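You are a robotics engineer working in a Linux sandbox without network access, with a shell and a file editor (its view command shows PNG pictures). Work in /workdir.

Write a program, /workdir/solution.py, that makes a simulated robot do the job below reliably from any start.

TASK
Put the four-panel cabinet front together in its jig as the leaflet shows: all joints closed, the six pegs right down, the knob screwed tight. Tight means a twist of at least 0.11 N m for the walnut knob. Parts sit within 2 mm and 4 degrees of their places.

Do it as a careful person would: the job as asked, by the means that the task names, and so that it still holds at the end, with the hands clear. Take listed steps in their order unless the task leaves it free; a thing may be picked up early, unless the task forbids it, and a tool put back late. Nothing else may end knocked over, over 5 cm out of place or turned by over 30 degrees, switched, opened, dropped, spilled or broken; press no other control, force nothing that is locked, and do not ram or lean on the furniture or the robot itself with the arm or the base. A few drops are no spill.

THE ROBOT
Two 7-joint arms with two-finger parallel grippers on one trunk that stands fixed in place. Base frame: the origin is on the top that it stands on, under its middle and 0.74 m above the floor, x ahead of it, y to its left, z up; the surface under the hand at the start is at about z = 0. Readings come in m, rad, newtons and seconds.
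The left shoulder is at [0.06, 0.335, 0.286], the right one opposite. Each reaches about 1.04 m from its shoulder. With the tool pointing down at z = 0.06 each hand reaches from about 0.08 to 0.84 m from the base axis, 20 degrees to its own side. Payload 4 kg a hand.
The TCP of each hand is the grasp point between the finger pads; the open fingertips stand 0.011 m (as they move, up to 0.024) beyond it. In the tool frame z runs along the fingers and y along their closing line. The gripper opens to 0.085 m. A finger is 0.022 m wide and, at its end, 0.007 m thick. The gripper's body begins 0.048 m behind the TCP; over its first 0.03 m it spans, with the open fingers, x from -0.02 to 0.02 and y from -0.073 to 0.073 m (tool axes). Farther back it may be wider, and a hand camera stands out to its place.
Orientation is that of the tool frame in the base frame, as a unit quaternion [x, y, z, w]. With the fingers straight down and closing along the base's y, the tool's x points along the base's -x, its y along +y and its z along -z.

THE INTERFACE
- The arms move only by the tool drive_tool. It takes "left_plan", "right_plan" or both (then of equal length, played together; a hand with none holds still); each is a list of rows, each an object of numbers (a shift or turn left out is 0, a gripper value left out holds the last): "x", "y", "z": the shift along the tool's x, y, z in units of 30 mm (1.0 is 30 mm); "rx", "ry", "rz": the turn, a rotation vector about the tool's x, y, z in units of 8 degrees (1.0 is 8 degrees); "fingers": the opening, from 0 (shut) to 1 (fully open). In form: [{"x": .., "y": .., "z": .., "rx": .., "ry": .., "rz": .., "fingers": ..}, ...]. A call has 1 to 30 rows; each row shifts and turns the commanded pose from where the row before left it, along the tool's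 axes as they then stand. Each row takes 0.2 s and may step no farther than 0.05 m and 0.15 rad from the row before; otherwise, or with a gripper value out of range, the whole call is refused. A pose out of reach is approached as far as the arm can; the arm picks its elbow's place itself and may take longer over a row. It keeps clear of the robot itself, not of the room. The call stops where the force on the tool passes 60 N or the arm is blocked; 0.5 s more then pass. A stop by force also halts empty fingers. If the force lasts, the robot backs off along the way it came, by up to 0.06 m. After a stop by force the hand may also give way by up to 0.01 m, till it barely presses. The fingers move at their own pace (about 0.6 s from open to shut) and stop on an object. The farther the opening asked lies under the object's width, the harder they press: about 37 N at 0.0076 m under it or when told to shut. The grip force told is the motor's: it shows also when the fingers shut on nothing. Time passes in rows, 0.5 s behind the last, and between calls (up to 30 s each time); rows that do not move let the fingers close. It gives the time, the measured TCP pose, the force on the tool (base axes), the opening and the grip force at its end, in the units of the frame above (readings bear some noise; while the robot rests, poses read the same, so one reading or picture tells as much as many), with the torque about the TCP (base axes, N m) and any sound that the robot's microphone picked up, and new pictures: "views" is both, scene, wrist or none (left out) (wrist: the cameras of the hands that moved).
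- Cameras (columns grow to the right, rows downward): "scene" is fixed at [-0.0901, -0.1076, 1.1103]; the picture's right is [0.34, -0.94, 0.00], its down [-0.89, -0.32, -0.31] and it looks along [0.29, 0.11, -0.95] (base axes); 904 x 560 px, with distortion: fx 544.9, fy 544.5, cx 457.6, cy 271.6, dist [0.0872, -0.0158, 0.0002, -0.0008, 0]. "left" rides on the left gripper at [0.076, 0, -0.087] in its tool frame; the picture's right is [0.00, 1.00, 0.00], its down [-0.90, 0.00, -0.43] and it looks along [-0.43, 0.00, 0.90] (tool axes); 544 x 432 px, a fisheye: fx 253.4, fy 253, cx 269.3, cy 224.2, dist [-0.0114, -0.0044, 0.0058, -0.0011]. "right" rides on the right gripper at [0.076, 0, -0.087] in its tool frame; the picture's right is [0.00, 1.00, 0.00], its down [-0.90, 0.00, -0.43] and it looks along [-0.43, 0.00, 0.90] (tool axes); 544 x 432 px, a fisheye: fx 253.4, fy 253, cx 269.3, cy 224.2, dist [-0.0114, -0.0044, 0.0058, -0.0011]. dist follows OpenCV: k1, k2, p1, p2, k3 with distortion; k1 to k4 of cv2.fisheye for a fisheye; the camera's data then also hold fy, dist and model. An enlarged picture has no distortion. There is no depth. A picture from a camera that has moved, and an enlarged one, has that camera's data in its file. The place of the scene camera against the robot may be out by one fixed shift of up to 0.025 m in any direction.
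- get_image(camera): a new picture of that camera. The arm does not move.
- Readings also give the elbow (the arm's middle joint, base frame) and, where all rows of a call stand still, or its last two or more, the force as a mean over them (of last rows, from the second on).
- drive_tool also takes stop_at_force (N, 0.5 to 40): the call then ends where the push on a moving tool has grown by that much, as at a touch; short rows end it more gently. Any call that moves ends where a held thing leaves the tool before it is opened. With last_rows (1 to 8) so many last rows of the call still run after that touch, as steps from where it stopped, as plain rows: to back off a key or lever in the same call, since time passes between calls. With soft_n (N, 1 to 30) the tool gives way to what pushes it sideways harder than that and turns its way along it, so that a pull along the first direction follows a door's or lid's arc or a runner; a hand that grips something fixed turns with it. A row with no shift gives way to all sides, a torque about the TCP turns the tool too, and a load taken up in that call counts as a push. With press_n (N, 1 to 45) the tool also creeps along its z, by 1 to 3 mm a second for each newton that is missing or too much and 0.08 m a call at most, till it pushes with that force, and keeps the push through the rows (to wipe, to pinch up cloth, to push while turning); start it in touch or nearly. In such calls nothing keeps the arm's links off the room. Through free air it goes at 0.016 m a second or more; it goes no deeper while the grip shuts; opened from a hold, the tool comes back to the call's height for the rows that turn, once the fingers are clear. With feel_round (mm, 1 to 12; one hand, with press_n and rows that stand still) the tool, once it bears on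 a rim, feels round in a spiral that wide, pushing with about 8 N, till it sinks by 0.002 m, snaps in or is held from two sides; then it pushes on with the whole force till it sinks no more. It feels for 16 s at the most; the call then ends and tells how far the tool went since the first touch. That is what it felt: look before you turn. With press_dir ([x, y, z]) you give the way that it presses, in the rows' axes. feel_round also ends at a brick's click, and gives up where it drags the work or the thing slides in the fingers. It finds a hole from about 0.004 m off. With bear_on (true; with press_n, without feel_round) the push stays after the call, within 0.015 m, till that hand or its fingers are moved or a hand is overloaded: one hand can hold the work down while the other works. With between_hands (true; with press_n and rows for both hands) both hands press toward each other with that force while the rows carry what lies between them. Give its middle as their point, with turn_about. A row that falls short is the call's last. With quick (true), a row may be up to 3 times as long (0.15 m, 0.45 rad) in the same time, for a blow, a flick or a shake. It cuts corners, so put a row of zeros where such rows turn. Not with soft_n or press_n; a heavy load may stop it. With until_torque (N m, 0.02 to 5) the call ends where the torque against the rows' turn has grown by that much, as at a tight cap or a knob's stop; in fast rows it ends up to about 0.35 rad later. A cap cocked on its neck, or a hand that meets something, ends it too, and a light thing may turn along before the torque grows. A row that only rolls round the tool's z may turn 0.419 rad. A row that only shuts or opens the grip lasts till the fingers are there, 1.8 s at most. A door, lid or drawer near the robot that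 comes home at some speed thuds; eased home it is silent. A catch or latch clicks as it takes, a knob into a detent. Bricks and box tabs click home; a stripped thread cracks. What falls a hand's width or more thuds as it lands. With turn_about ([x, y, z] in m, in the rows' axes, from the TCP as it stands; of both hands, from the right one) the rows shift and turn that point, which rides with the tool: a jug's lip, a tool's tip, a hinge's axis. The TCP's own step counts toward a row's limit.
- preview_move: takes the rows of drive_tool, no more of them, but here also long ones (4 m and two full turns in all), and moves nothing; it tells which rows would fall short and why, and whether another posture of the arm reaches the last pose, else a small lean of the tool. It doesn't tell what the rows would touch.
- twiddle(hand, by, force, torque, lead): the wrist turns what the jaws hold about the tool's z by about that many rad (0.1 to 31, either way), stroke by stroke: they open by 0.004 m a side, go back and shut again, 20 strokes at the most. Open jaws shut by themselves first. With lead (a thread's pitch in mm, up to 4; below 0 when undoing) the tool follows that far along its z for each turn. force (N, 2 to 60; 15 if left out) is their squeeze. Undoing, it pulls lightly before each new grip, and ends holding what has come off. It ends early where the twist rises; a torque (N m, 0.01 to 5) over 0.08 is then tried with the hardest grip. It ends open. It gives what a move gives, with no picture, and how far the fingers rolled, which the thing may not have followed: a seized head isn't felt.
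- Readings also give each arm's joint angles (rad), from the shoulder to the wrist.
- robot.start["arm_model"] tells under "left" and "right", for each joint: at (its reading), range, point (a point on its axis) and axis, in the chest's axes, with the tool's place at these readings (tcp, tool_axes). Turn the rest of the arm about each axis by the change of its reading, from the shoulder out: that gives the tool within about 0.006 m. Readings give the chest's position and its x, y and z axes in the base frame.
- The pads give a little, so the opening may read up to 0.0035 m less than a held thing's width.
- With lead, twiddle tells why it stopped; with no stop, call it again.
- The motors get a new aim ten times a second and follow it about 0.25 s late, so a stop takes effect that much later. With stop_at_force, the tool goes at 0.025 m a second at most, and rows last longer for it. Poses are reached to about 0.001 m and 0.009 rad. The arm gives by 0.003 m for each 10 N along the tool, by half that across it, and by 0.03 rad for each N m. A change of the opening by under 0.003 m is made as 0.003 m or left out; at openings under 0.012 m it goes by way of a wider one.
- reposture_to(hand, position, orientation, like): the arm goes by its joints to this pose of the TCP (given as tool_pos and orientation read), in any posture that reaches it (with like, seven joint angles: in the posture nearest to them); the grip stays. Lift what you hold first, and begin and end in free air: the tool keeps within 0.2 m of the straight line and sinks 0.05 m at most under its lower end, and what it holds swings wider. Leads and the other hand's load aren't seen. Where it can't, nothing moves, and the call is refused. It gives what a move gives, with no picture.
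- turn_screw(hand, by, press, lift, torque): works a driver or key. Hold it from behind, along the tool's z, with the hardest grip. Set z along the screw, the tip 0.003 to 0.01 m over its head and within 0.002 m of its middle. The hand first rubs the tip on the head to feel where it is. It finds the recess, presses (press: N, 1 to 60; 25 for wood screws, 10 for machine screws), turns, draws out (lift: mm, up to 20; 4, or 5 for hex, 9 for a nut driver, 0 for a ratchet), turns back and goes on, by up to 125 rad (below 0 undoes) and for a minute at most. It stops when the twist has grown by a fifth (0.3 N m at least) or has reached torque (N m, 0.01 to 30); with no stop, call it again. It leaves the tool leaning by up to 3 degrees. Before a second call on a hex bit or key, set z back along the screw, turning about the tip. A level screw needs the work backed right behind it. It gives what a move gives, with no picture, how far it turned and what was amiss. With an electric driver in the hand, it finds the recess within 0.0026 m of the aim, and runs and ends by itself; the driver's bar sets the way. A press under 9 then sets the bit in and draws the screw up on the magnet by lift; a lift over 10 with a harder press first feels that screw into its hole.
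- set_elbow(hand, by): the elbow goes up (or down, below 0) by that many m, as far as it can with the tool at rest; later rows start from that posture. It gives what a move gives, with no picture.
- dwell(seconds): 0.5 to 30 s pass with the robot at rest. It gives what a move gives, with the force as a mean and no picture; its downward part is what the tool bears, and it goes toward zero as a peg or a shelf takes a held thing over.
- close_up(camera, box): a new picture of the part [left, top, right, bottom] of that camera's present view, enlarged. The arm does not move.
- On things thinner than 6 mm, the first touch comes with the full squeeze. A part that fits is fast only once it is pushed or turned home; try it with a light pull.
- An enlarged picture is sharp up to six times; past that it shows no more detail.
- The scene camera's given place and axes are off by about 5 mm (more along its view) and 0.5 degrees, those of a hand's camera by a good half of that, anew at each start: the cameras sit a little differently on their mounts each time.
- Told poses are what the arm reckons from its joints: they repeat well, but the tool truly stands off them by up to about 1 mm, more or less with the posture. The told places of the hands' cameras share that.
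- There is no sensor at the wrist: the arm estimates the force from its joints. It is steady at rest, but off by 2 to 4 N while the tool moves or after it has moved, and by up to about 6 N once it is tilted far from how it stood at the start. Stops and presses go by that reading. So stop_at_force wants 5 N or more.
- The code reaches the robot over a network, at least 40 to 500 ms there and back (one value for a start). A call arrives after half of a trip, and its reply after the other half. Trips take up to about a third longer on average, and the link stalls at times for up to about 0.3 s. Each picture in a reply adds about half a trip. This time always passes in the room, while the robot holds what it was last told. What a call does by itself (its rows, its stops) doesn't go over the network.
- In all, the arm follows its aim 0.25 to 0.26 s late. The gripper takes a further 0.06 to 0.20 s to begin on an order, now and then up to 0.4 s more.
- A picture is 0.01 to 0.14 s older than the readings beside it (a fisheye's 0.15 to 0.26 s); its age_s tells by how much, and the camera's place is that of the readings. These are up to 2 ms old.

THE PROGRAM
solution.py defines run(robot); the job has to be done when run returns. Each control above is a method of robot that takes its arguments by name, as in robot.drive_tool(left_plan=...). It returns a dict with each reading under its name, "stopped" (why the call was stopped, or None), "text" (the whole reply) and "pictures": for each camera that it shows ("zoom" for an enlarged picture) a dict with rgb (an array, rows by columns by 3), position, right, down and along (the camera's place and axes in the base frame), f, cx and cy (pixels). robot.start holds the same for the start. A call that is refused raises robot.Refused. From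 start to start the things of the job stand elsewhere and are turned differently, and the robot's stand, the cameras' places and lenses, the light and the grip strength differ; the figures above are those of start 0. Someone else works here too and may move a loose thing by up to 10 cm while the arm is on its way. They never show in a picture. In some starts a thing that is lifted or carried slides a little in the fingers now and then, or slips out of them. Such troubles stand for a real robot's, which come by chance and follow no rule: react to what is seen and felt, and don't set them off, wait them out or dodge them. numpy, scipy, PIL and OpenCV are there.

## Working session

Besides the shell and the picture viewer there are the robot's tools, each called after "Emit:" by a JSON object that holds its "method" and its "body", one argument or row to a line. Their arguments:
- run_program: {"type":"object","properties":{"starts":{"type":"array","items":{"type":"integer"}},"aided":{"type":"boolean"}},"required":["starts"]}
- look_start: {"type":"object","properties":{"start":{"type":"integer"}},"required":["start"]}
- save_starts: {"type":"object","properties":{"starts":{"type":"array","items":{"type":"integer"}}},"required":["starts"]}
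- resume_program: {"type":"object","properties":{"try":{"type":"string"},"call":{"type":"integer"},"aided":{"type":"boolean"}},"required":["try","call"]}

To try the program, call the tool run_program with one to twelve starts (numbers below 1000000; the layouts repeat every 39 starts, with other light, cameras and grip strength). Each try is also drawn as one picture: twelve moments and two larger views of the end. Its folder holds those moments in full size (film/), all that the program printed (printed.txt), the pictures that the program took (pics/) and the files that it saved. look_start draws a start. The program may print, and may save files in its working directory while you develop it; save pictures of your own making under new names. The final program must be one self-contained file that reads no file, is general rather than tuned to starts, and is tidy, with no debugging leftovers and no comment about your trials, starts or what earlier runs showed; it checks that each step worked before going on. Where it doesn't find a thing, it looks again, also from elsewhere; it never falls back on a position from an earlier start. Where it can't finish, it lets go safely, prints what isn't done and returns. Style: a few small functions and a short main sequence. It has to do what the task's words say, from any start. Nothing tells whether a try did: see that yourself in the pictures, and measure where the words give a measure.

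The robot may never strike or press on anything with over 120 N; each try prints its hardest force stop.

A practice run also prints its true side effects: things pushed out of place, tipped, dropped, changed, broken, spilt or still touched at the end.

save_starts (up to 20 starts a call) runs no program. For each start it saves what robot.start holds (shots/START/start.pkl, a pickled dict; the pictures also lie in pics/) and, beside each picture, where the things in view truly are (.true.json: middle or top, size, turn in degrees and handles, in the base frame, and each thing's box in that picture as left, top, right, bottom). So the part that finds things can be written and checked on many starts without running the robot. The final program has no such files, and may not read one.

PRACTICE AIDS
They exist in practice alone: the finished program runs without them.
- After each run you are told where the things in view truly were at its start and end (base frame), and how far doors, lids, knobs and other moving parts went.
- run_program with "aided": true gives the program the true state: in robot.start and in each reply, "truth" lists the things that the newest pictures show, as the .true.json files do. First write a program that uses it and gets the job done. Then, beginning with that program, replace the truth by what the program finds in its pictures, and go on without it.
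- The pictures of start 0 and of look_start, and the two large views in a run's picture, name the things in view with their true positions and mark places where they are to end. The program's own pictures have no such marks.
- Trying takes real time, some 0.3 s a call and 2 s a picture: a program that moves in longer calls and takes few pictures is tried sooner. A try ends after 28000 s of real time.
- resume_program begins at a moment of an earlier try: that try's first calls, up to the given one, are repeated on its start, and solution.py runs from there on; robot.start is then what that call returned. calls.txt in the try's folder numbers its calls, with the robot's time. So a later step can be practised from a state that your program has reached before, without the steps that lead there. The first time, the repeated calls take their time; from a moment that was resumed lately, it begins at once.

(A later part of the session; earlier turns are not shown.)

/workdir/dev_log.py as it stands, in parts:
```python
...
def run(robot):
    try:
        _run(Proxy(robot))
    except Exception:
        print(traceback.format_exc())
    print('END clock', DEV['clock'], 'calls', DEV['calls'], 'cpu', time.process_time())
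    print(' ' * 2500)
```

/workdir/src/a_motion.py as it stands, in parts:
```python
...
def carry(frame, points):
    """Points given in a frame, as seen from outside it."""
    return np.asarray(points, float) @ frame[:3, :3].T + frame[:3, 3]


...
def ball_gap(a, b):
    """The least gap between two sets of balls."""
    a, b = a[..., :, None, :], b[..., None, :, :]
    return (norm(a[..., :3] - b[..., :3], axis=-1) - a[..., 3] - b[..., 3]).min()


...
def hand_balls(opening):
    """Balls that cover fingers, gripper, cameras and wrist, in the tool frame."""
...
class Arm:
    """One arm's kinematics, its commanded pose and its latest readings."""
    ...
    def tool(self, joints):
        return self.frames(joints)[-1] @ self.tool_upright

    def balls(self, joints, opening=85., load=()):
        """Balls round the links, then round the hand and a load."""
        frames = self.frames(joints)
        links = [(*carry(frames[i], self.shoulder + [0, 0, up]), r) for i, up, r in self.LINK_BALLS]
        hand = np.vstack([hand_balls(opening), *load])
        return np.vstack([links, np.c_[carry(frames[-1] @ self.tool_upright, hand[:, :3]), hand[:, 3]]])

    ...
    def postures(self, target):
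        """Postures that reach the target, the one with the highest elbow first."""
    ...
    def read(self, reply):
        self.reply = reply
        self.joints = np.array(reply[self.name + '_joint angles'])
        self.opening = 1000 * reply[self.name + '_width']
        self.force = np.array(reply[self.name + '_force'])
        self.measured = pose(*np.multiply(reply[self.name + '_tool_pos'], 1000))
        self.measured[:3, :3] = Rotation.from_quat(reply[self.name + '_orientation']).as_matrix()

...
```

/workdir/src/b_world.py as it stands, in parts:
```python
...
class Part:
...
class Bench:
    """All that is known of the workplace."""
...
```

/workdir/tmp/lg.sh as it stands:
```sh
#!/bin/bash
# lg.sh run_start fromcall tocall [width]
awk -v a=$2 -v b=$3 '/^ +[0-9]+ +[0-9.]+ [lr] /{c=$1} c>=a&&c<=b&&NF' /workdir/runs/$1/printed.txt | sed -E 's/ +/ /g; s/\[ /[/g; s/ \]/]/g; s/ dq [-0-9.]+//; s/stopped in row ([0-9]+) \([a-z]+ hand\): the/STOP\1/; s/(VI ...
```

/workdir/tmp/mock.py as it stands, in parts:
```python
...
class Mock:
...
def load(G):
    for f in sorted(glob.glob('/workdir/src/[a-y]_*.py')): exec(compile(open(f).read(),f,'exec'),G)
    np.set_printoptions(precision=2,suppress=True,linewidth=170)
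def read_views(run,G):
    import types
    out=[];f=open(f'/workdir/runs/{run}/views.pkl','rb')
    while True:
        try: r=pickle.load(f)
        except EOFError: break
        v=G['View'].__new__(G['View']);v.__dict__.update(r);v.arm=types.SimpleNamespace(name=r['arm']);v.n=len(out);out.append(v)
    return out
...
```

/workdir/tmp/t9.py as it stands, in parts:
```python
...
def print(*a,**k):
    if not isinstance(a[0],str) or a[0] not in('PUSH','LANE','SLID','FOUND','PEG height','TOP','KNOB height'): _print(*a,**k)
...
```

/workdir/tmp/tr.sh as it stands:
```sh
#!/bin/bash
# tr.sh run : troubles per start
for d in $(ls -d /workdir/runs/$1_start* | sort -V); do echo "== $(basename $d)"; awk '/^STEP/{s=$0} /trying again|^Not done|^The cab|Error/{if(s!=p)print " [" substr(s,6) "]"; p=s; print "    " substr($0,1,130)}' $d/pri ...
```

```bash
cd /workdir && tmp/tr.sh 013
```

```text
== 013_start0
x[install call 184 clock 404.2 muntin 57]
xthe muntin caught on its way in; trying again
x[drive_peg call 304 clock 659.4]
xthe peg does not stand in its place; trying again
x3    the peg was not between the fingers; trying again
xNot done, because the peg was not between the fingers. Not fitted: knob, peg, peg, peg, peg, peg, peg.
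== 013_start5
x[install call 206 clock 441.6 muntin -57]
xthe muntin caught on its way in; trying again
x[install call 258 clock 557.2 panel -57]
x4    the panel did not go home; trying again
xNot done, because the panel did not go home. Not fitted: knob stile, panel, knob, peg, peg, peg, peg, peg, peg.
== 013_start7
x[install call 204 clock 401.1 muntin -57]
xthe muntin caught on its way in; trying again
x[drive_peg call 304 clock 578.6]
xthe peg does not stand in its place; trying again
xthe peg was not between the fingers; trying again
xthe peg is not where it was thought to be; trying again
xthe peg was not between the fingers; trying again
xNot done, because the peg was not between the fingers. Not fitted: knob, peg, peg, peg, peg, peg, peg.
== 013_start10
x[install call 105 clock 219.5 end rail 114]
xthe end rail was not between the fingers; trying again
x[install call 137 clock 297.7 end rail -114]
xthe end rail had to be pushed within reach; trying again
x[install call 189 clock 415.1 panel -57]
x4    the panel caught on its way in; trying again
xNot done, because the panel caught on its way in. Not fitted: knob stile, muntin, muntin, panel, panel, panel, knob, peg, peg, peg
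== 013_start13
x[install call 82 clock 171.5 middle rail 0]
xthe middle rail slipped out of the fingers; trying again
x[install call 171 clock 349.8 panel -57]
xthe panel slipped out of the fingers; trying again
x[install call 230 clock 472.5 muntin -57]
xthe muntin or something else was in the way of the fingers; trying again
x[install call 260 clock 527.9 panel 57]
xthe panel slipped out of the fingers; trying again
x[drive_peg call 340 clock 678.1]
xthe peg does not stand in its place; trying again
xthe peg is not where it was thought to be; trying again
xthe peg was not between the fingers; trying again
xthe peg is not where it was thought to be; trying again
xNot done, because the peg is not where it was thought to be. Not fitted: knob, peg, peg, peg, peg, peg, peg.
== 013_start14
x[install call 187 clock 402.5 muntin 57]
xthe muntin caught on its way in; trying again
x[install call 217 clock 471.7 muntin -57]
x2    the muntin caught on its way in; trying again
x[drive_peg call 324 clock 689.0]
xthe peg does not stand in its place; trying again
x3    the peg was not between the fingers; trying again
xNot done, because the peg was not between the fingers. Not fitted: knob, peg, peg, peg, peg, peg, peg.
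== 013_start16
x[install call 160 clock 328.4 panel -57]
xthe panel did not go home; trying again
x[install call 217 clock 448.5 muntin -57]
xthe muntin did not go home; trying again
x[install call 276 clock 585.9 panel -57]
xthe right arm cannot change its posture: it found no way there; nothing moved; trying again
x[drive_peg call 374 clock 798.9]
xthe fallen peg slipped out of the fingers; trying again
x[close_up_joints call 489 clock 1199.1 knob stile 0]
xThe cabinet front is together.
== 013_start18
x[install call 205 clock 438.8 muntin -57]
xthe muntin caught on its way in; trying again
xthe muntin is not where it was thought to be; trying again
x[install call 264 clock 570.4 panel -57]
xthe panel was not between the fingers; trying again
== 013_start22
x[install call 157 clock 339.7 panel -57]
xthe panel caught on its way in; trying again
x[install call 192 clock 428.6 muntin 57]
xthe muntin did not go home; trying again
x[drive_peg call 335 clock 749.8]
xthe peg does not stand in its place; trying again
x3    the peg was not between the fingers; trying again
xNot done, because the peg was not between the fingers. Not fitted: knob, peg, peg, peg, peg, peg.
== 013_start24
x[install call 208 clock 471.8 muntin -57]
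x3    the muntin caught on its way in; trying again
x[install call 274 clock 622.2 panel -57]
xthe right arm was stopped on its way: stopped in row 6 (right hand): the held thing left the tool; the commanded pose is now the m
xthe panel is not where it was thought to be; trying again
x[drive_peg call 357 clock 824.9]
xthe peg does not stand in its place; trying again
x3    the peg was not between the fingers; trying again
xNot done, because the peg was not between the fingers. Not fitted: knob, peg, peg, peg, peg, peg.
== 013_start30
x[install call 119 clock 295.0 end rail -114]
xthe end rail was not between the fingers; trying again
x[install call 172 clock 419.9 panel -57]
xthe panel slipped out of the fingers; trying again
x[install call 230 clock 555.2 muntin -57]
x4    the muntin did not go home; trying again
xNot done, because the muntin did not go home. Not fitted: knob stile, muntin, panel, panel, knob, peg, peg, peg, peg, peg, peg.
== 013_start36
x[install call 250 clock 493.5 panel -57]
xthe panel had to be pushed within reach; trying again
x3    no hand can get at the panel; trying again
xNot done, because no hand can get at the panel. Not fitted: knob stile, panel, knob, peg, peg, peg, peg, peg, peg.
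```

```bash
cd /workdir && tmp/lg.sh 013_start5 206 300 175
```

```text
 207 446.8 r move travel n19 to [585. -471. 127.3] err [1.2 -1.2 1.78] [0. -2. 4.] w 84.9 F [-0.6 -0.9 1.2] 
 VIEW 48 check_place
 MEASURE v48 muntin True moved [-2.38 -1.38] 1.2 jig [269.74 -476.08] 17.0 | muntin bar off [-0.38 -1.38] -179.8 z [0.0, 0.02] tilt 0
 209 449.2 r come_down take n 2 to [582.6 -472.4 53.3] err [1.58 -0.92 1.88] [-0. 2. -4.] w 31.9 F [0.5 1. 0.4] 
 210 452.1 r feel come_down n 6 to [582.6 -472.4 27.3] err [1.78 -0.72 2.38] [-0. 2. -2.] w 31.9 F [0.8 1.4 -1.1] 
 211 453.5 r take bring n 1 to [582.6 -472.4 27.3] err [1.88 -0.72 2.48] [-0. 2. -2.] w 21.7 F [0.7 1.4 -1.] 
 212 455.3 r go bring n 5 to [582.6 -472.4 127.3] err [1.58 -1.12 2.58] [2. 2. -2.] w 21.7 F [0.6 2.1 -1.4] 
 213 459.2 r move travel n15 to [261. -54.8 139.3] err [0.43 -1.04 2.28] [6. 0. -5.] w 21.7 F [0. 0. -0.5] 
 214 460.9 r go set_down n 4 to [261. -54.8 61.3] err [1.23 -1.14 2.48] [0. 0. 3.] w 21.7 F [-1.4 0.8 -1.] 
 215 462.7 r feel set_down n 5 to [261. -54.8 39.3] err [1.13 -1.14 2.48] [-3. -0. 3.] w 21.7 F [-0.2 1.6 0.9] 
 216 465.3 r let_go set_down n 4 to [261. -54.8 139.3] err [1.03 -1.64 2.78] [-3. -0. 3.] w 84.9 F [-0.1 -0.7 0.] 
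 VIEW 49 check_place
 MEASURE v49 muntin True moved [1.5 -3.19] 0.2 jig [-48.51 -60.2] 90.2 | muntin bar off [0.47 -0.96] -179.5 z [0.012, 0.032] tilt 0
LANE muntin [-0.08 -115.46]
 218 467.7 r come_down take n 2 to [262.5 -58. 65.3] err [1.03 -1.24 2.78] [-3. 3. -3.] w 31.9 F [-1.1 0.6 1.2] 
 219 469.8 r feel come_down n 6 to [262.5 -58. 39.3] err [1.13 -1.24 2.78] [-6. 3. -3.] w 31.9 F [-0.3 1.8 -0.7] 
 220 471.2 r take slide_in n 1 to [262.5 -58. 39.3] err [1.33 -1.24 2.58] [-3. 3. -3.] w 21.7 F [-0.2 1.8 -0.6] 
 221 476.2 r feel slide_in n26 to [325.2 -56.2 39.3] err [-28.31 -1.42 2.68] [-0. 11. -2.] w 22.0 F [-0.7 1.2 0.6] STOP21 force on the tool change
 222 478.5 r let_go slide_in n 4 to [297.7 -57.6 142.] err [-1.14 -0.4 0.4] [-6. -11. 3.] w 84.9 F [-0.1 0.5 0.1] 
SLID muntin [-14.62 -58.37 14.68]
the muntin caught on its way in; trying again
 VIEW 50 check_place
 MEASURE v50 muntin True moved [0.86 0.9] -0.3 jig [-13.53 -59.11] 89.5 | muntin bar off [0.45 -0.7] 179.7 z [0.012, 0.032] tilt 0
LANE muntin [-0.23 -115.31]
 224 481.0 r come_down take n 2 to [297.4 -56.7 65.3] err [-1.15 -0.4 0.08] [-1. -10. 3.] w 31.9 F [-1.1 1.9 -0.2] 
 225 483.0 r feel come_down n 6 to [297.4 -56.7 39.3] err [0.35 -0.8 0.78] [-1. -10. 3.] w 31.9 F [-0.9 0.5 0.8] 
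 226 484.3 r take slide_in n 1 to [297.4 -56.7 39.3] err [0.45 -0.9 0.88] [-1. -10. 3.] w 21.7 F [-1. 0.4 0.8] 
 228 493.4 r feel slide_in n37 to [325.2 -56.2 39.3] err [-0.51 -0.52 0.38] [-3. -8. 5.] w 21.7 F [-1. -0.1 -0.7] 
 229 495.8 r let_go slide_in n 4 to [325.2 -56.2 139.3] err [-2.01 -0.22 0.88] [-4. -10. 1.] w 84.9 F [-0.9 0.6 1.4] 
SLID muntin [13.73 -57.6 12.38]
 230 496.8 r move travel n 1 to [296.6 -54.6 139.1] err [-2.12 -0.4 0.37] [-6. -11. -2.] w 84.9 F [0.6 1. -0.2] 
 231 498.6 r come_down push_home n 2 to [296.9 -55.5 65.1] err [-0.96 -0.94 0.47] [0. -14. 1.] w 0.0 F [0.3 1.4 0.1] 
 232 500.6 r feel come_down n 6 to [296.9 -55.5 39.1] err [-0.76 -0.44 0.67] [0. -14. 1.] w 0.0 F [1.2 0.7 -1.5] 
 233 503.7 r feel push_home n11 to [328.9 -55.4 39.1] err [-1.5 -0.1 0.67] [0. -11. -2.] w 0.0 F [-2.1 0.5 0.5] 
PUSH muntin reached -1.2
 234 506.3 r push_home close_up_ n 5 to [358.7 -55.4 139.1] err [-2.01 -0.49 0.87] [-4. -13. 1.] w 85.3 F [-0.1 -0.6 1.6] 
 VIEW 51 short_of_home
REAR muntin 34.6 -0.6 36
 TRUE muntin bar [0.351, -0.055, 0.022] -89.0 x-home -1.7
STEP install call 235 clock 506.3 panel 57
 236 511.8 r move park n20 to [380. -417.5 400.] err [-5.6 -0.07 1.7] [5. -12. 4.] w 85.3 F [-1.3 -0.5 -0.8] 
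 237 516.9 l move travel n21 to [150. -141. 124.] err [1.7 -4.1 1.43] [-2. -11. 3.] w 85.3 F [1.5 -0.5 0.9] 
 VIEW 52 check_place
 MEASURE v52 panel True moved [-4.93 -1.96] 1.6 jig [-166.29 -144.67] 113.3 | raised panel off [-0.93 0.04] -179.4 z [0.0, 0.019] tilt 0
 239 519.4 l come_down take n 2 to [145.1 -143. 50.] err [2.03 -4.54 1.63] [1. -6. 4.] w 62.3 F [2. -0.4 0.3] 
 240 521.5 l feel come_down n 6 to [145.1 -143. 24.] err [1.93 -4.24 2.23] [1. -6. 4.] w 62.3 F [2.7 -0.9 0.7] 
 241 523.4 l take bring n 1 to [145.1 -143. 24.] err [1.83 -4.24 2.13] [1. -6. 4.] w 52.4 F [2.5 -0.8 0.8] 
 242 526.0 l go bring n 5 to [145.1 -143. 124.] err [1.13 -4.04 1.33] [1. -6. 4.] w 52.4 F [-0.1 -0.6 -0.6] 
 243 528.1 l move travel n 6 to [245.4 59.2 136.] err [0.25 -3.27 2.33] [-3. -6. 7.] w 52.4 F [-0.5 -0.1 -0.7] 
 244 530.5 l go set_down n 4 to [245.4 59.2 58.] err [1.15 -2.97 3.03] [-1. -7. 10.] w 52.4 F [1.1 0. -0.6] 
 245 532.4 l feel set_down n 5 to [245.4 59.2 36.] err [1.05 -2.87 2.93] [-1. -4. 10.] w 52.4 F [0.6 -1.1 1.] 
 246 534.8 l let_go set_down n 4 to [245.4 59.2 136.] err [-0.15 -2.97 2.93] [-6. -11. 10.] w 85.3 F [1.9 0.3 -0.3] 
 VIEW 53 check_place
 MEASURE v53 panel True moved [0.69 1.5] 0.6 jig [-64.3 58.5] 90.6 | raised panel off [-0.86 0.67] -179.1 z [0.012, 0.031] tilt 0
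LANE panel [115.59 2.24]
 248 536.7 l come_down take n 2 to [246.1 60.7 62.] err [0.86 -3.77 3.13] [-1. -4. 9.] w 62.3 F [2.1 0.3 0.5] 
 249 538.7 l feel come_down n 6 to [246.1 60.7 36.] err [0.56 -3.57 2.53] [-1. -7. 7.] w 62.3 F [0.9 0.1 1.] 
 250 540.7 l take slide_in n 1 to [246.1 60.7 36.] err [0.66 -3.57 3.03] [-1. -7. 7.] w 52.7 F [1.2 -0.1 0.9] 
 251 544.9 l feel slide_in n17 to [294.4 61.3 36.] err [0.56 -4.51 2.93] [-7. -4. 7.] w 52.7 F [-1.2 -3.5 0.] 
 252 547.3 l let_go slide_in n 4 to [294.4 61.3 136.] err [0.56 -3.01 3.53] [-1. -4. 7.] w 85.3 F [1.4 -1. -0.2] 
SLID panel [-15.36 52.32 14.93]
 253 548.4 l move travel n 1 to [252.3 59.2 139.1] err [0.06 -3.1 2.77] [1. -7. 7.] w 85.3 F [0.6 -0.9 0.6] 
 254 550.2 l come_down push_home n 2 to [252.3 59.2 65.1] err [0.66 -3.5 2.77] [-4. -7. 10.] w 0.0 F [1.7 -1.4 0.6] 
 255 552.3 l feel come_down n 6 to [252.3 59.2 39.1] err [1.46 -3.9 3.57] [-3. -6. 10.] w 0.0 F [1.9 -1.4 0.2] 
 256 555.2 l feel push_home n10 to [281.7 59.3 39.1] err [0.8 -3.23 3.97] [-4. -7. 10.] w 0.0 F [-0.3 -1.3 4.] 
PUSH panel reached 0.98
 257 557.2 l push_home close_up_ n 5 to [313.7 59.3 139.1] err [0.43 -3.12 4.17] [-3. -8. 10.] w 84.9 F [0.7 0. -0.4] 
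 VIEW 54 short_of_home
REAR panel 27.5 -1.3 36
 TRUE raised panel [0.319, 0.06, 0.022] -90.0 x-home -1.7
STEP install call 258 clock 557.2 panel -57
 259 562.8 l move travel n16 to [234.1 -383.5 124.2] err [3.31 -3.88 3.91] [-3. -12. 6.] w 84.9 F [0.3 -0.6 0.6] 
 VIEW 55 check_place
 MEASURE v55 panel True moved [-2.53 -0.3] 1.6 jig [-93.07 -401.35] 53.3 | raised panel off [-0.53 0.7] -179.4 z [0.0, 0.019] tilt 0
 261 565.4 l come_down take n 2 to [222. -395.9 51.8] err [3.2 -4.22 3.99] [2. -11. 4.] w 62.9 F [1.1 -0.1 -0.4] 
 262 567.4 l feel come_down n 6 to [222. -395.9 25.8] err [4.1 -4.12 3.19] [1. -9. 3.] w 62.9 F [0.4 0.3 1.7] 
 263 569.3 l take bring n 1 to [222. -395.9 25.8] err [3.9 -4.32 3.99] [1. -9. 3.] w 52.4 F [0.7 0.5 2.] 
 264 571.3 l go bring n 5 to [231.1 -383.5 124.2] err [2.97 -3.81 4.71] [1. -9. 3.] w 52.4 F [0.4 -1.1 0.7] 
 265 574.6 l move travel n12 to [245.9 -35.2 136.2] err [0.52 -3.31 3.31] [-5. -9. 8.] w 52.4 F [1.4 -1.2 0.1] 
 266 576.3 l go set_down n 4 to [245.9 -50.6 59.8] err [1.45 -4.32 3.19] [-5. -8. 11.] w 52.4 F [1.4 -1.1 -0.1] 
 267 578.1 l feel set_down n 5 to [245.9 -50.6 37.8] err [1.45 -4.32 4.19] [-2. -9. 9.] w 52.4 F [0.4 -1.3 2.6] 
 268 580.5 l let_go set_down n 4 to [245.9 -35.2 136.2] err [0.52 -3.91 3.31] [-3. -13. 8.] w 85.3 F [1.1 -0.2 -0.9] 
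 269 581.8 l move travel n 2 to [246. -54.8 136.] err [1.43 -4.57 3.73] [0. -8. 10.] w 85.3 F [1.5 0.1 0.4] 
 VIEW 56 check_place
 MEASURE v56 panel True moved [1.22 -3.1] 0.6 jig [-63.79 -60.1] 90.6 | raised panel off [-0.81 1.07] -179.1 z [0.012, 0.031] tilt 0
LANE panel [2.54 -113.6]
 271 583.6 l come_down take n 2 to [247.2 -57.9 62.] err [1.11 -4.17 3.83] [0. -8. 6.] w 62.3 F [1. -0.2 1.1] 
 272 585.7 l feel come_down n 6 to [247.2 -57.9 36.] err [1.31 -4.37 3.73] [0. -8. 6.] w 62.3 F [0.1 -0.7 0.1] 
 273 587.7 l take slide_in n 1 to [247.2 -57.9 36.] err [1.41 -4.37 4.13] [-1. -10. 6.] w 52.4 F [0.1 -0.6 0.4] 
 274 592.1 l feel slide_in n18 to [295. -53.1 36.] err [2.34 -3.76 4.03] [-3. -8. 7.] w 52.4 F [0. 0.6 0.8] 
 275 594.6 l let_go slide_in n 4 to [295. -53.1 136.] err [1.64 -3.66 4.23] [-4. -10. 7.] w 85.3 F [1.2 -1. 0.8] 
SLID panel [-13.47 -60.84 16.03]
 276 595.9 l move travel n 1 to [254.7 -54.8 139.1] err [1.16 -4.01 4.07] [-4. -13. 7.] w 85.3 F [2.2 -1.6 -0.8] 
 277 597.2 l come_down push_home n 2 to [254.7 -54.8 65.1] err [1.86 -3.91 3.17] [1. -7. 7.] w 0.0 F [1.6 -0.7 -0.4] 
 278 599.3 l feel come_down n 6 to [254.7 -54.8 39.1] err [2.56 -4.01 3.67] [0. -8. 7.] w 0.0 F [0.7 -1. 2.1] 
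 279 602.3 l feel push_home n10 to [282.2 -54.7 39.1] err [1.68 -3.83 4.97] [-1. -10. 10.] w 0.0 F [0. -0.7 0.9] 
PUSH panel reached 1.93
 280 604.2 l push_home close_up_ n 5 to [315.1 -54.7 139.1] err [1.05 -3.83 4.67] [-1. -7. 7.] w 84.9 F [0.8 -1.3 -1.9] 
 VIEW 57 short_of_home
REAR panel 22.2 -4.0 36
 TRUE raised panel [0.317, -0.054, 0.022] -89.0 x-home -3.7
the panel did not go home; trying again
 282 605.9 l move travel n 1 to [273.2 -54.7 139.1] err [0.78 -3.69 4.17] [-1. -10. 4.] w 84.9 F [0.7 -1.6 -0.2] 
 283 607.6 l come_down push_home n 2 to [273.2 -54.7 65.1] err [1.48 -3.99 4.47] [0. -6. 7.] w 0.0 F [1.5 -1.9 -1.5] 
 284 609.6 l feel come_down n 6 to [273.2 -54.7 39.1] err [1.18 -4.19 4.27] [1. -7. 7.] w 0.0 F [0.1 -0.6 1.2] 
 285 611.0 l feel push_home n 3 to [282.2 -54.7 39.1] err [1.88 -4.23 4.97] [0. -6. 7.] w 0.0 F [-0.4 -0.3 1.7] 
PUSH panel reached 2.02
 286 613.6 l push_home close_up_ n 5 to [315.2 -54.7 139.1] err [0.87 -4.03 3.97] [-4. -13. 4.] w 84.9 F [0.6 -1.6 0.5] 
 VIEW 58 short_of_home
REAR panel 25.2 -4.1 36
 TRUE raised panel [0.317, -0.054, 0.022] -89.0 x-home -3.7
the panel did not go home; trying again
 288 615.2 l move travel n 1 to [273.1 -54.7 139.1] err [0.08 -3.39 4.07] [-1. -16. 7.] w 84.9 F [1.9 0. -0.8] 
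 289 616.9 l come_down push_home n 2 to [273.1 -54.7 65.1] err [0.98 -4.29 3.97] [3. -8. 3.] w 0.0 F [1.4 -0.1 -0.7] 
 290 619.1 l feel come_down n 6 to [273.1 -54.7 39.1] err [1.28 -3.99 4.27] [3. -8. 1.] w 0.0 F [2.1 -0.8 0.1] 
 291 620.8 l feel push_home n 4 to [282.2 -54.7 39.1] err [2.38 -3.83 4.97] [1. -10. 3.] w 0.0 F [1.4 0.5 0.9] 
PUSH panel reached 2.63
 292 622.6 l push_home close_up_ n 5 to [315.8 -54.7 139.1] err [1.45 -3.93 5.77] [-6. -14. 7.] w 85.3 F [2.2 -1.2 -0.3] 
 VIEW 59 short_of_home
REAR panel 25.4 -2.8 36
 TRUE raised panel [0.318, -0.054, 0.022] -89.0 x-home -2.7
the panel did not go home; trying again
 294 624.1 l move travel n 1 to [274.4 -54.7 139.1] err [0.68 -4.3 4.87] [-4. -13. 7.] w 85.3 F [1.1 -0.8 0.3] 
 295 625.5 l come_down push_home n 2 to [274.4 -54.7 65.1] err [0.98 -3.9 4.47] [0. -6. 10.] w 0.0 F [0.2 -1.6 1.4] 
 296 627.5 l feel come_down n 6 to [274.4 -54.7 39.1] err [1.68 -4.2 4.57] [0. -6. 10.] w 0.0 F [1.6 -0.1 0.6] 
 297 628.9 l feel push_home n 3 to [282.2 -54.7 39.1] err [1.68 -4.43 4.67] [-1. -7. 10.] w 0.0 F [-1. 0.3 2.5] 
PUSH panel reached 1.85
 298 630.8 l push_home close_up_ n 5 to [315.1 -54.7 139.1] err [1.13 -4.22 5.17] [-1. -7. 7.] w 84.9 F [0.8 -0.9 -0.2] 
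 VIEW 60 short_of_home
REAR panel 24.6 -3.3 36
 TRUE raised panel [0.318, -0.054, 0.022] -89.0 x-home -2.7
the panel did not go home; trying again
 300 632.3 l move travel n 1 to [273.9 -54.7 139.1] err [0.88 -3.7 4.77] [-3. -11. 7.] w 85.3 F [2.1 -0.3 0.7] 
```

```bash
cd /workdir && ls runs/013_start18 | head -30; head -5 runs/013_start18/calls.txt; tmp/lg.sh 013_start18 264 290 175; tail -30 runs/013_start18/printed.txt | grep -v '^ *$' | cut -c1-200 | tail -8
```

```text
calls.txt
film
film.png
pics
printed.txt
solution.py
state_0.pkl
state_116.pkl
state_137.pkl
state_160.pkl
state_183.pkl
state_205.pkl
state_239.pkl
state_264.pkl
state_44.pkl
state_82.pkl
state_99.pkl
views.pkl
1 7.3 s drive_tool
2 8.3 s drive_tool
3 13.8 s drive_tool
4 14.2 s get_image
5 16.7 s drive_tool
 265 575.6 l move travel n10 to [167.7 -268.8 108.9] err [-3.13 1.26 0.96] [-2. -6. -2.] w 85.3 F [1.3 1.6 2.7] 
 VIEW 57 check_place
 MEASURE v57 panel True moved [-2.39 -0.76] 0.4 jig [-136.99 -359.06] 96.3 | raised panel off [1.61 1.24] -179.6 z [0.0, 0.019] tilt 0
 267 577.4 l come_down take n 2 to [170. -316.9 52.3] err [-4.14 26.26 30.35] [-4. -6. -11.] w 63.1 F [0.9 0.9 2.3] 
 268 579.4 l feel come_down n 6 to [170. -316.9 26.3] err [-3.64 27.06 30.05] [-4. -6. -11.] w 63.1 F [0.1 1.3 2.2] 
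 269 581.0 l take bring n 1 to [170. -316.9 26.3] err [-3.84 26.86 29.85] [-4. -6. -11.] w 0.0 F [0.1 1.3 2.1] 
 270 583.5 l let_go clear_han n 4 to [164.8 -269.6 108.9] err [-3.96 27.39 29.86] [-4. -3. -11.] w 84.8 F [0.2 0.8 1.7] 
the panel was not between the fingers; trying again
 271 586.5 l move travel n 9 to [212.7 -291.8 253.] err [-4.71 27.57 30.5] [1. -6. -12.] w 84.8 F [-1. 0.8 -0.2] 
 VIEW 58 look_at
Traceback (most recent call last):
 File "solution.py", line 1481, in run
 _run(Proxy(robot))
 ~~~~^^^^^^^^^^^^^^
 File "solution.py", line 1403, in run
 assemble(bench)
 ~~~~~~~~^^^^^^^
 File "solution.py", line 1388, in assemble
 persist(bench, install, seat)
 ~~~~~~~^^^^^^^^^^^^^^^^^^^^^^
 File "solution.py", line 1478, in persist
 return _persist(bench, step, *place)
 File "solution.py", line 1377, in persist
 return step(bench, *details)
 File "solution.py", line 1231, in install
 shift(bench, part, *plan_fetch(bench, part, entries(bench, seat)))
 ~~~~~~~~~~^^^^^^^^^^^^^^^^^^^^^^^^^^^^^^^^^^^
 File "solution.py", line 1070, in plan_fetch
 shift(bench, part, *detour)
 ~~~~~^^^^^^^^^^^^^^^^^^^^^^
 File "solution.py", line 1048, in shift
 bring(bench, part, hold, goal)
 ~~~~~^^^^^^^^^^^^^^^^^^^^^^^^^
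 File "solution.py", line 1038, in bring
 hover(bench, part, hold, [part.frame])
 ~~~~~^^^^^^^^^^^^^^^^^^^^^^^^^^^^^^^^^
 File "solution.py", line 964, in hover
 travel(bench, hold.arm, above, work, hold.opening, bench.things(but=part))
 ~~~~~~^^^^^^^^^^^^^^^^^^^^^^^^^^^^^^^^^^^^^^^^^^^^^^^^^^^^^^^^^^^^^^^^^^^^
 File "solution.py", line 415, in travel
 park(bench, bench.other(arm))
 ~~~~^^^^^^^^^^^^^^^^^^^^^^^^^
 File "solution.py", line 410, in park
 move(bench, arm, rest_pose(bench, arm))
 ~~~~^^^^^^^^^^^^^^^^^^^^^^^^^^^^^^^^^^^
 File "solution.py", line 396, in move
 arrived = arm.drive(poses, *fingers)
 File "solution.py", line 1440, in _dr
 ok = _drive(self, poses, *opening, **k)
 File "solution.py", line 223, in drive
 self.read(self.robot.drive_tool(**{self.name + '_plan': rows[first:first + 30]}, **options))
 ~~~~~~~~~~~~~~~~~~~~~^^^^^^^^^^^^^^^^^^^^^^^^^^^^^^^^^^^^^^^^^^^^^^^^^^^^^^^^^^^^
 File "solution.py", line 1420, in g
 r = f(**k)
Refused: row 1 steps farther than a row can; nothing moved
END clock 586.5 calls 273 cpu 26.255728111
    r = f(**k)
           ~~~~~~~~~~~~^^
Refused: row 1 steps farther than a row can; nothing moved
END clock 586.5 calls 273 cpu 26.255728111
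```

```bash
cd /workdir && tmp/lg.sh 013_start24 274 300 175; echo; tmp/lg.sh 013_start13 230 246 175
```

```text
 277 642.3 r move travel n76 to [185.6 -267.6 96.3] err [-2.6 2.2 0.57] [-0. -3. -9.] w 85.1 F [1.4 2.7 -0.9] 
 VIEW 58 check_place
 MEASURE v58 panel True moved [-5.3 -0.08] 1.6 jig [-132.41 -344.75] 89.8 | raised panel off [-1.3 1.92] -179.4 z [0.0, 0.019] tilt 0
 279 644.4 r come_down take n 2 to [177.8 -326. 50.8] err [-2. 8.15 5.43] [-2. -5. -20.] w 62.3 F [1.2 2.7 -1.2] 
 280 646.5 r feel come_down n 6 to [177.8 -326. 24.8] err [-1.5 8.55 5.43] [-0. -7. -20.] w 62.3 F [0. 2.4 -0.9] 
 281 648.4 r take bring n 1 to [177.8 -326. 24.8] err [-1.5 8.55 5.63] [-0. -7. -14.] w 52.9 F [0.2 2.5 -0.3] 
 282 650.5 r go bring n 5 to [178.2 -267.6 96.3] err [-1.46 8.94 5.77] [-0. -7. -14.] w 52.9 F [1.9 2.1 -2.1] 
 284 652.6 r go set_aside n 3 to [178.2 -267.6 150.] err [-1.56 8.54 5.6] [1. -5. -15.] w 52.9 F [-0.1 3.4 -1.6] 
 285 655.3 r move travel n14 to [225.2 2.7 96.3] err [-104.99 -198.12 65.87] [-90. 161. 949.] w 0.0 F [0.2 2.4 -1.4] STOP6 held thing left the tool;
 286 657.8 r let_go clear_han n 4 to [158. -142. 222.7] err [-0.01 0.16 0.28] [0. 0. 0.] w 85.1 F [-0.1 2.7 -2.2] 
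the right arm was stopped on its way: STOP6 held thing left the tool; the commanded pose is now the measured one; trying again
 287 660.5 r move travel n 6 to [178.2 -267.6 96.3] err [0.14 0.24 -0.03] [-3. 3. 5.] w 85.1 F [0.7 3.6 -1.9] 
 VIEW 59 check_place
 MEASURE v59 panel False moved [0. 0.] 0.0 jig [-132.41 -344.75] 89.8 | raised panel off [90.7 -110.08] 176.6 z [0.0, 0.019] tilt 0
the panel is not where it was thought to be; trying again
 289 677.6 r REPOSTURE [0.57 1.02 -0.92 2.23 0.7 1.42 2.53] -> [1.57 0.51 0.5 2.23 0.19 1.28 -2.73] got [1.58 0.51 0.5 2.23 0.19 1.28 -2.73] 
 290 681.6 r REPOSTURE [1.58 0.51 0.5 2.23 0.19 1.28 -2.73] -> [0.5 -0.44 0. 2.06 0. 1.53 -2.06] got [0.44 -0.44 -0.02 2.05 -0.01 1.53 -2.03] 
 291 683.7 r REPOSTURE [0.44 -0.44 -0.02 2.05 -0.01 1.53 -2.03] -> [0.5 -0.39 0.01 2.33 0. 1.2 -2.06] got [0.44 -0.39 -0.03 2.33 -0.01 1.21 -2.04] 
 292 684.8 r move travel n 1 to [177.7 -265.9 253.] err [0. 0.28 0.2] [-1. -1. -1.] w 85.1 F [0.4 1.1 0.4] 
 VIEW 60 look_at
 295 696.6 r move travel n40 to [86.6 -201.5 108.9] err [-0.28 -0.34 0.16] [-2. -0. -5.] w 85.1 F [-0.3 1.7 -0.6] 
 VIEW 61 check_place
 MEASURE v61 panel True moved [-3.97 1.59] -3.2 jig [-224.28 -235.24] 92.9 | raised panel off [-0.97 -0.41] 179.8 z [0.0, 0.019] tilt 0
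 297 698.9 r come_down take n 2 to [86.8 -247.2 52.3] err [-0.76 -0.47 0.35] [-4. -1. -1.] w 62.3 F [1.6 2.1 -1.4] 
 298 701.1 r feel come_down n 6 to [86.8 -247.2 26.3] err [-1.16 -0.07 0.55] [-4. 0. 1.] w 62.3 F [-0.4 1.8 -1.2] 
 299 703.1 r take bring n 1 to [86.8 -247.2 26.3] err [-0.96 -0.27 0.75] [-4. -1. -1.] w 52.9 F [-0.2 1.6 -0.5] 
 300 705.9 r go bring n 5 to [84.4 -199.7 108.9] err [0.19 0.52 -0.64] [-4. -0. 0.] w 52.9 F [1.6 1.7 -1.2] 

 231 475.6 r move travel n10 to [412.4 -194.7 127.5] err [0.58 -0.61 1.03] [4. 3. 2.] w 85.1 F [-0.4 1. 3.1] 
 VIEW 52 check_place
 MEASURE v52 muntin True moved [-1.93 -3.25] -2.4 jig [100.64 -245.84] 89.6 | muntin bar off [-0.93 -1.25] 179.6 z [0.0, 0.02] tilt 0
 233 477.5 r come_down take n 2 to [412.3 -213.3 55.1] err [0.21 -0.31 1.31] [5. -0. 3.] w 32.6 F [-0.4 1.1 1.6] 
 234 479.4 r feel come_down n 6 to [412.3 -213.3 29.1] err [0.31 -0.21 12.81] [4. -2. 3.] w 32.6 F [-0.7 1. 2.8] STOP6 force on the tool changed
 235 481.6 r let_go clear_han n 4 to [412.5 -198.4 140.3] err [-0.03 0.31 0.06] [0. 0. 0.] w 84.8 F [-0.9 0.9 2.] 
the muntin or something else was in the way of the fingers; trying again
 236 485.2 r move travel n15 to [335.9 -243.2 253.] err [-0.27 0.95 0.] [-2. 2. -6.] w 84.8 F [0.3 0. 0.7] 
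 VIEW 53 look_at
 238 490.3 r move travel n16 to [412.4 -197.7 127.5] err [0.38 0.09 -0.87] [-5. 4. -7.] w 84.8 F [-0.6 0.6 1.5] 
 VIEW 54 check_place
 MEASURE v54 muntin True moved [-1.68 0.14] -2.4 jig [100.89 -245.45] 89.6 | muntin bar off [-0.68 -0.86] 179.6 z [0.0, 0.02] tilt 0
 240 492.2 r come_down take n 2 to [412.5 -212.9 55.1] err [0.56 -0.19 -0.09] [-0. 2. 1.] w 32.3 F [0.5 0.4 1.4] 
 241 494.1 r feel come_down n 6 to [412.5 -212.9 29.1] err [0.06 -0.29 0.01] [-2. 1. 2.] w 32.3 F [0.4 0.1 1.8] 
 242 495.4 r take bring n 1 to [412.5 -212.9 29.1] err [0.16 -0.29 0.21] [-2. 3. -7.] w 22.1 F [-0.3 0.3 2.5] 
 243 497.2 r go bring n 5 to [412.7 -197.5 127.5] err [0.35 0.02 0.33] [-0. 1. -7.] w 22.1 F [-1.1 -0.4 1.] 
 244 499.3 r move travel n 7 to [261.5 -9. 139.5] err [0.5 1.33 -0.67] [-5. 1. -5.] w 22.1 F [0.3 0.1 -1.1] 
 245 500.8 r go set_down n 4 to [261.5 -24.4 63.1] err [1.5 0.91 -0.69] [-2. 1. -7.] w 22.1 F [-0.5 0.4 0.7] 
 246 502.5 r feel set_down n 5 to [261.5 -24.4 41.1] err [1.2 -0.29 0.11] [-5. 1. -5.] w 22.1 F [-1. 1.2 5.1] 
```

```bash
cd /workdir && cat > tmp/t14.py <<'EOF'
import sys;sys.path.insert(0,'tmp');from mock import *
load(globals())
def restore(run,call):
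    st=pickle.load(open(f'runs/{run}/state_{call}.pkl','rb'));s=int(run.split('start')[1])%39
    robot=Mock(s,globals());b=Bench(robot,[Arm(robot,n) for n in('left','right')])
    for a,d in zip(b.arms,st['arms']):
        a.__dict__.update(d);m=robot.arms[a.name];m.joints=a.joints;m.aim=a.aim;m.opening=a.opening
    b.jig=Part('jig',st['jig']);b.leaflet=st['leaflet'];b.parts=[Part(**p) for p in st['parts']]
    return b
if __name__=='__main__':
  for run,n,stop in(('013_start18',57,(165.9,-290.6,82.6)),('013_start24',58,(175.8,-317.8,56.2)),('013_start24',61,(86.8,-247.2,26.3))):
    v=read_views(run,globals())[n]
    b=restore(run,264 if '18' in run else 274)
    arm=[a for a in b.arms if a.name==v.arm.name][0]
    T=v.tool.copy();T[:3,3]=stop
    print(run,T.round(2))
    for w in(62,85):
        hb=hand_balls(w);B=np.c_[carry(T,hb[:,:3]),hb[:,3]]
        print(w,[round(ball_gap(B,a.column),1) for a in b.arms])
    for q in arm.postures(T): print(q, ball_gap(arm.balls(q,62)[4:],b.arms[1].column))
EOF
python3 tmp/t14.py
```

```text
013_start18 [[   0.07   -0.99    0.07  165.9 ]
 [  -0.76   -0.1    -0.64 -290.6 ]
 [   0.65   -0.01   -0.76   82.6 ]
 [   0.      0.      0.      1.  ]]
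62 [np.float64(373.2), np.float64(20.6)]
85 [np.float64(373.2), np.float64(13.0)]
[ 1.37  0.74 -0.    1.91  0.26 -0.22 -0.18] 20.598752647628174
[ 1.71  0.78  0.5   1.93  0.95 -0.42 -1.04] 20.608301169456425
[ 1.04  0.81 -0.5   1.9  -0.79 -0.33  1.05] 20.633934373381422
[ 2.    0.98  1.01  1.94  1.11 -0.77 -1.42] 20.69710253160956
[ 0.77  1.03 -0.99  1.89 -1.06 -0.66  1.56] 20.695608884196247
013_start24 [[  -0.03   -1.     -0.03  175.8 ]
 [  -0.61    0.04   -0.79 -317.8 ]
 [   0.79   -0.     -0.62   56.2 ]
 [   0.      0.      0.      1.  ]]
62 [np.float64(369.2), np.float64(22.2)]
85 [np.float64(369.2), np.float64(15.3)]
[ 0.74  0.95 -0.49  2.37  0.73  1.04  2.66] 22.1766541883827
[ 1.48  0.92  0.51  2.4   0.04  0.71 -2.64] 22.121074017179765
[ 0.44  1.23 -0.98  2.36  0.89  1.41  2.28] 22.11478063186135
[ 1.81  1.17  1.02  2.41 -0.49  0.84 -1.91] 21.949018404858236
013_start24 [[  -0.08    1.      0.06   86.8 ]
 [   0.76    0.1    -0.64 -247.2 ]
 [  -0.64   -0.     -0.76   26.3 ]
 [   0.      0.      0.      1.  ]]
62 [np.float64(319.9), np.float64(13.9)]
85 [np.float64(319.9), np.float64(18.8)]
[ 1.54  0.81  0.    2.41  0.14  0.63 -0.01] 13.86745221533532
[ 1.18  0.89 -0.49  2.39  0.58  0.76 -0.57] 13.824655356423037
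[ 0.88  1.15 -0.98  2.38  0.88  1.09 -1.03] 13.683831765570815
```

```bash
cd /workdir && cat >> tmp/t14.py <<'EOF'
    hb=hand_balls(62);B=np.c_[carry(T,hb[:,:3]),hb[:,3]]
    g=np.array([ball_gap(x[None],b.arms[1].column) for x in B]);print([(hb[i].round().tolist(),round(g[i],1)) for i in np.argsort(g)[:14]])
EOF
python3 tmp/t14.py | grep '^\[(' | sed 's/np.float64//g'
```

```text
[([0.0, 41.0, -34.0, 17.0], (20.6)), ([0.0, 38.0, -18.0, 12.0], (22.0)), ([6.0, 36.0, 6.0, 6.0], (22.9)), ([5.0, 37.0, -2.0, 6.0], (23.1)), ([0.0, 46.0, -63.0, 23.0], (23.5)), ([0.0, 36.0, 6.0, 6.0], (24.6)), ([0.0, 37.0, -2.0, 6.0], (24.6)), ([7.0, 35.0, 14.0, 4.0], (25.3)), ([0.0, 35.0, 14.0, 4.0], (25.9)), ([-6.0, 36.0, 6.0, 6.0], (26.2)), ([-5.0, 37.0, -2.0, 6.0], (26.4)), ([-7.0, 35.0, 14.0, 4.0], (26.9)), ([78.0, 0.0, -105.0, 28.0], (38.9)), ([52.0, 25.0, -168.0, 32.0], (48.1))]
[([0.0, 41.0, -34.0, 17.0], (22.2)), ([0.0, 38.0, -18.0, 12.0], (23.6)), ([0.0, 46.0, -63.0, 23.0], (25.8)), ([5.0, 37.0, -2.0, 6.0], (25.8)), ([6.0, 36.0, 6.0, 6.0], (25.9)), ([0.0, 37.0, -2.0, 6.0], (26.5)), ([0.0, 36.0, 6.0, 6.0], (26.6)), ([-5.0, 37.0, -2.0, 6.0], (27.5)), ([-6.0, 36.0, 6.0, 6.0], (27.8)), ([7.0, 35.0, 14.0, 4.0], (28.6)), ([0.0, 35.0, 14.0, 4.0], (29.5)), ([-7.0, 35.0, 14.0, 4.0], (29.8)), ([78.0, 0.0, -105.0, 28.0], (50.2)), ([0.0, 0.0, -72.0, 28.0], (61.3))]
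[([-7.0, -35.0, 14.0, 4.0], (13.9)), ([-6.0, -36.0, 6.0, 6.0], (18.1)), ([0.0, -35.0, 14.0, 4.0], (20.0)), ([0.0, -36.0, 6.0, 6.0], (22.6)), ([-5.0, -37.0, -2.0, 6.0], (22.9)), ([7.0, -35.0, 14.0, 4.0], (24.5)), ([0.0, -37.0, -2.0, 6.0], (26.8)), ([6.0, -36.0, 6.0, 6.0], (27.2)), ([5.0, -37.0, -2.0, 6.0], (30.8)), ([0.0, -38.0, -18.0, 12.0], (31.6)), ([0.0, -41.0, -34.0, 17.0], (36.8)), ([-7.0, 35.0, 14.0, 4.0], (44.1)), ([-6.0, 36.0, 6.0, 6.0], (47.7)), ([0.0, 35.0, 14.0, 4.0], (48.4))]
```

```bash
cd /workdir && cat > tmp/t15.py <<'EOF'
import sys,re;sys.path.insert(0,'tmp');from mock import *
load(globals())
for d in sorted(glob.glob(f'runs/{sys.argv[1]}_start*')):
    run=d[5:];V=read_views(run,globals());L=open(d+'/printed.txt').read().split('\n')
    for i,l in enumerate(L):
        if l.startswith('REAR') and 'TRUE' in L[i+1]:
            n=int(L[i-1].split()[1]);v=V[n];w=l.split();got=float(w[-2]);true=float(L[i+1].split()[-1])
            name=' '.join(w[1:-3]);c=eval(re.search(r'\[.*\]',L[i+1]).group())
            if abs(got-true)>float(sys.argv[2]):
                half={'panel':26.25,'muntin':11}.get(name,73 if 'rail' in name else 16)
                print(run,n,v.arm.name,name,'score',w[-3],'got',got,'true',true,'n',w[-1],'cam-edge',(v.camera[:3,3]-[c[0]*1000-half,c[1]*1000,30]).round(),'jigx',v.armjig[0,3].round(1))
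EOF
python3 tmp/t15.py 013 1.3
```

```text
013_start0 53 right panel score 24.1 got 2.0 true -0.7 n 36 cam-edge [ 25.  74. 202.] jigx 310.2
013_start0 56 right panel score 28.1 got 0.3 true -1.7 n 36 cam-edge [ 27.  76. 202.] jigx 310.2
013_start13 48 right panel score 18.7 got 1.7 true 0.3 n 36 cam-edge [ 21.  75. 193.] jigx 310.9
013_start13 64 right panel score 26.2 got 0.9 true -0.7 n 36 cam-edge [ 23.  74. 193.] jigx 310.9
013_start16 29 right plain stile score 44.3 got 1.7 true 0.3 n 33 cam-edge [ 19.  74. 202.] jigx 311.1
013_start16 41 right panel score 23.8 got 1.7 true 0.3 n 36 cam-edge [ 23.  74. 201.] jigx 311.1
013_start16 51 left muntin score 42.1 got -3.82 true -0.7 n 36 cam-edge [ 16. -77. 197.] jigx 311.6
013_start22 45 right panel score 24.5 got 0.8 true -0.7 n 36 cam-edge [ 21.  78. 197.] jigx 310.5
013_start24 42 right panel score 26.6 got 1.3 true -0.7 n 36 cam-edge [ 21.  74. 202.] jigx 310.2
013_start24 57 right panel score 34.5 got 3.0 true 1.3 n 36 cam-edge [ 21.  76. 199.] jigx 310.2
013_start30 55 left muntin score 60.9 got -4.34 true -2.7 n 36 cam-edge [ 17. -79. 197.] jigx 312.1
013_start30 56 left muntin score 58.3 got -3.17 true -1.7 n 36 cam-edge [ 17. -79. 198.] jigx 312.1
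013_start30 57 left muntin score 60.4 got -3.15 true -1.7 n 36 cam-edge [ 18. -79. 198.] jigx 312.1
013_start30 58 left muntin score 63.7 got -3.4 true -1.7 n 36 cam-edge [ 16. -79. 199.] jigx 312.1
013_start36 53 left panel score 29.4 got 3.6 true 2.3 n 36 cam-edge [ 20. -77. 199.] jigx 311.3
```

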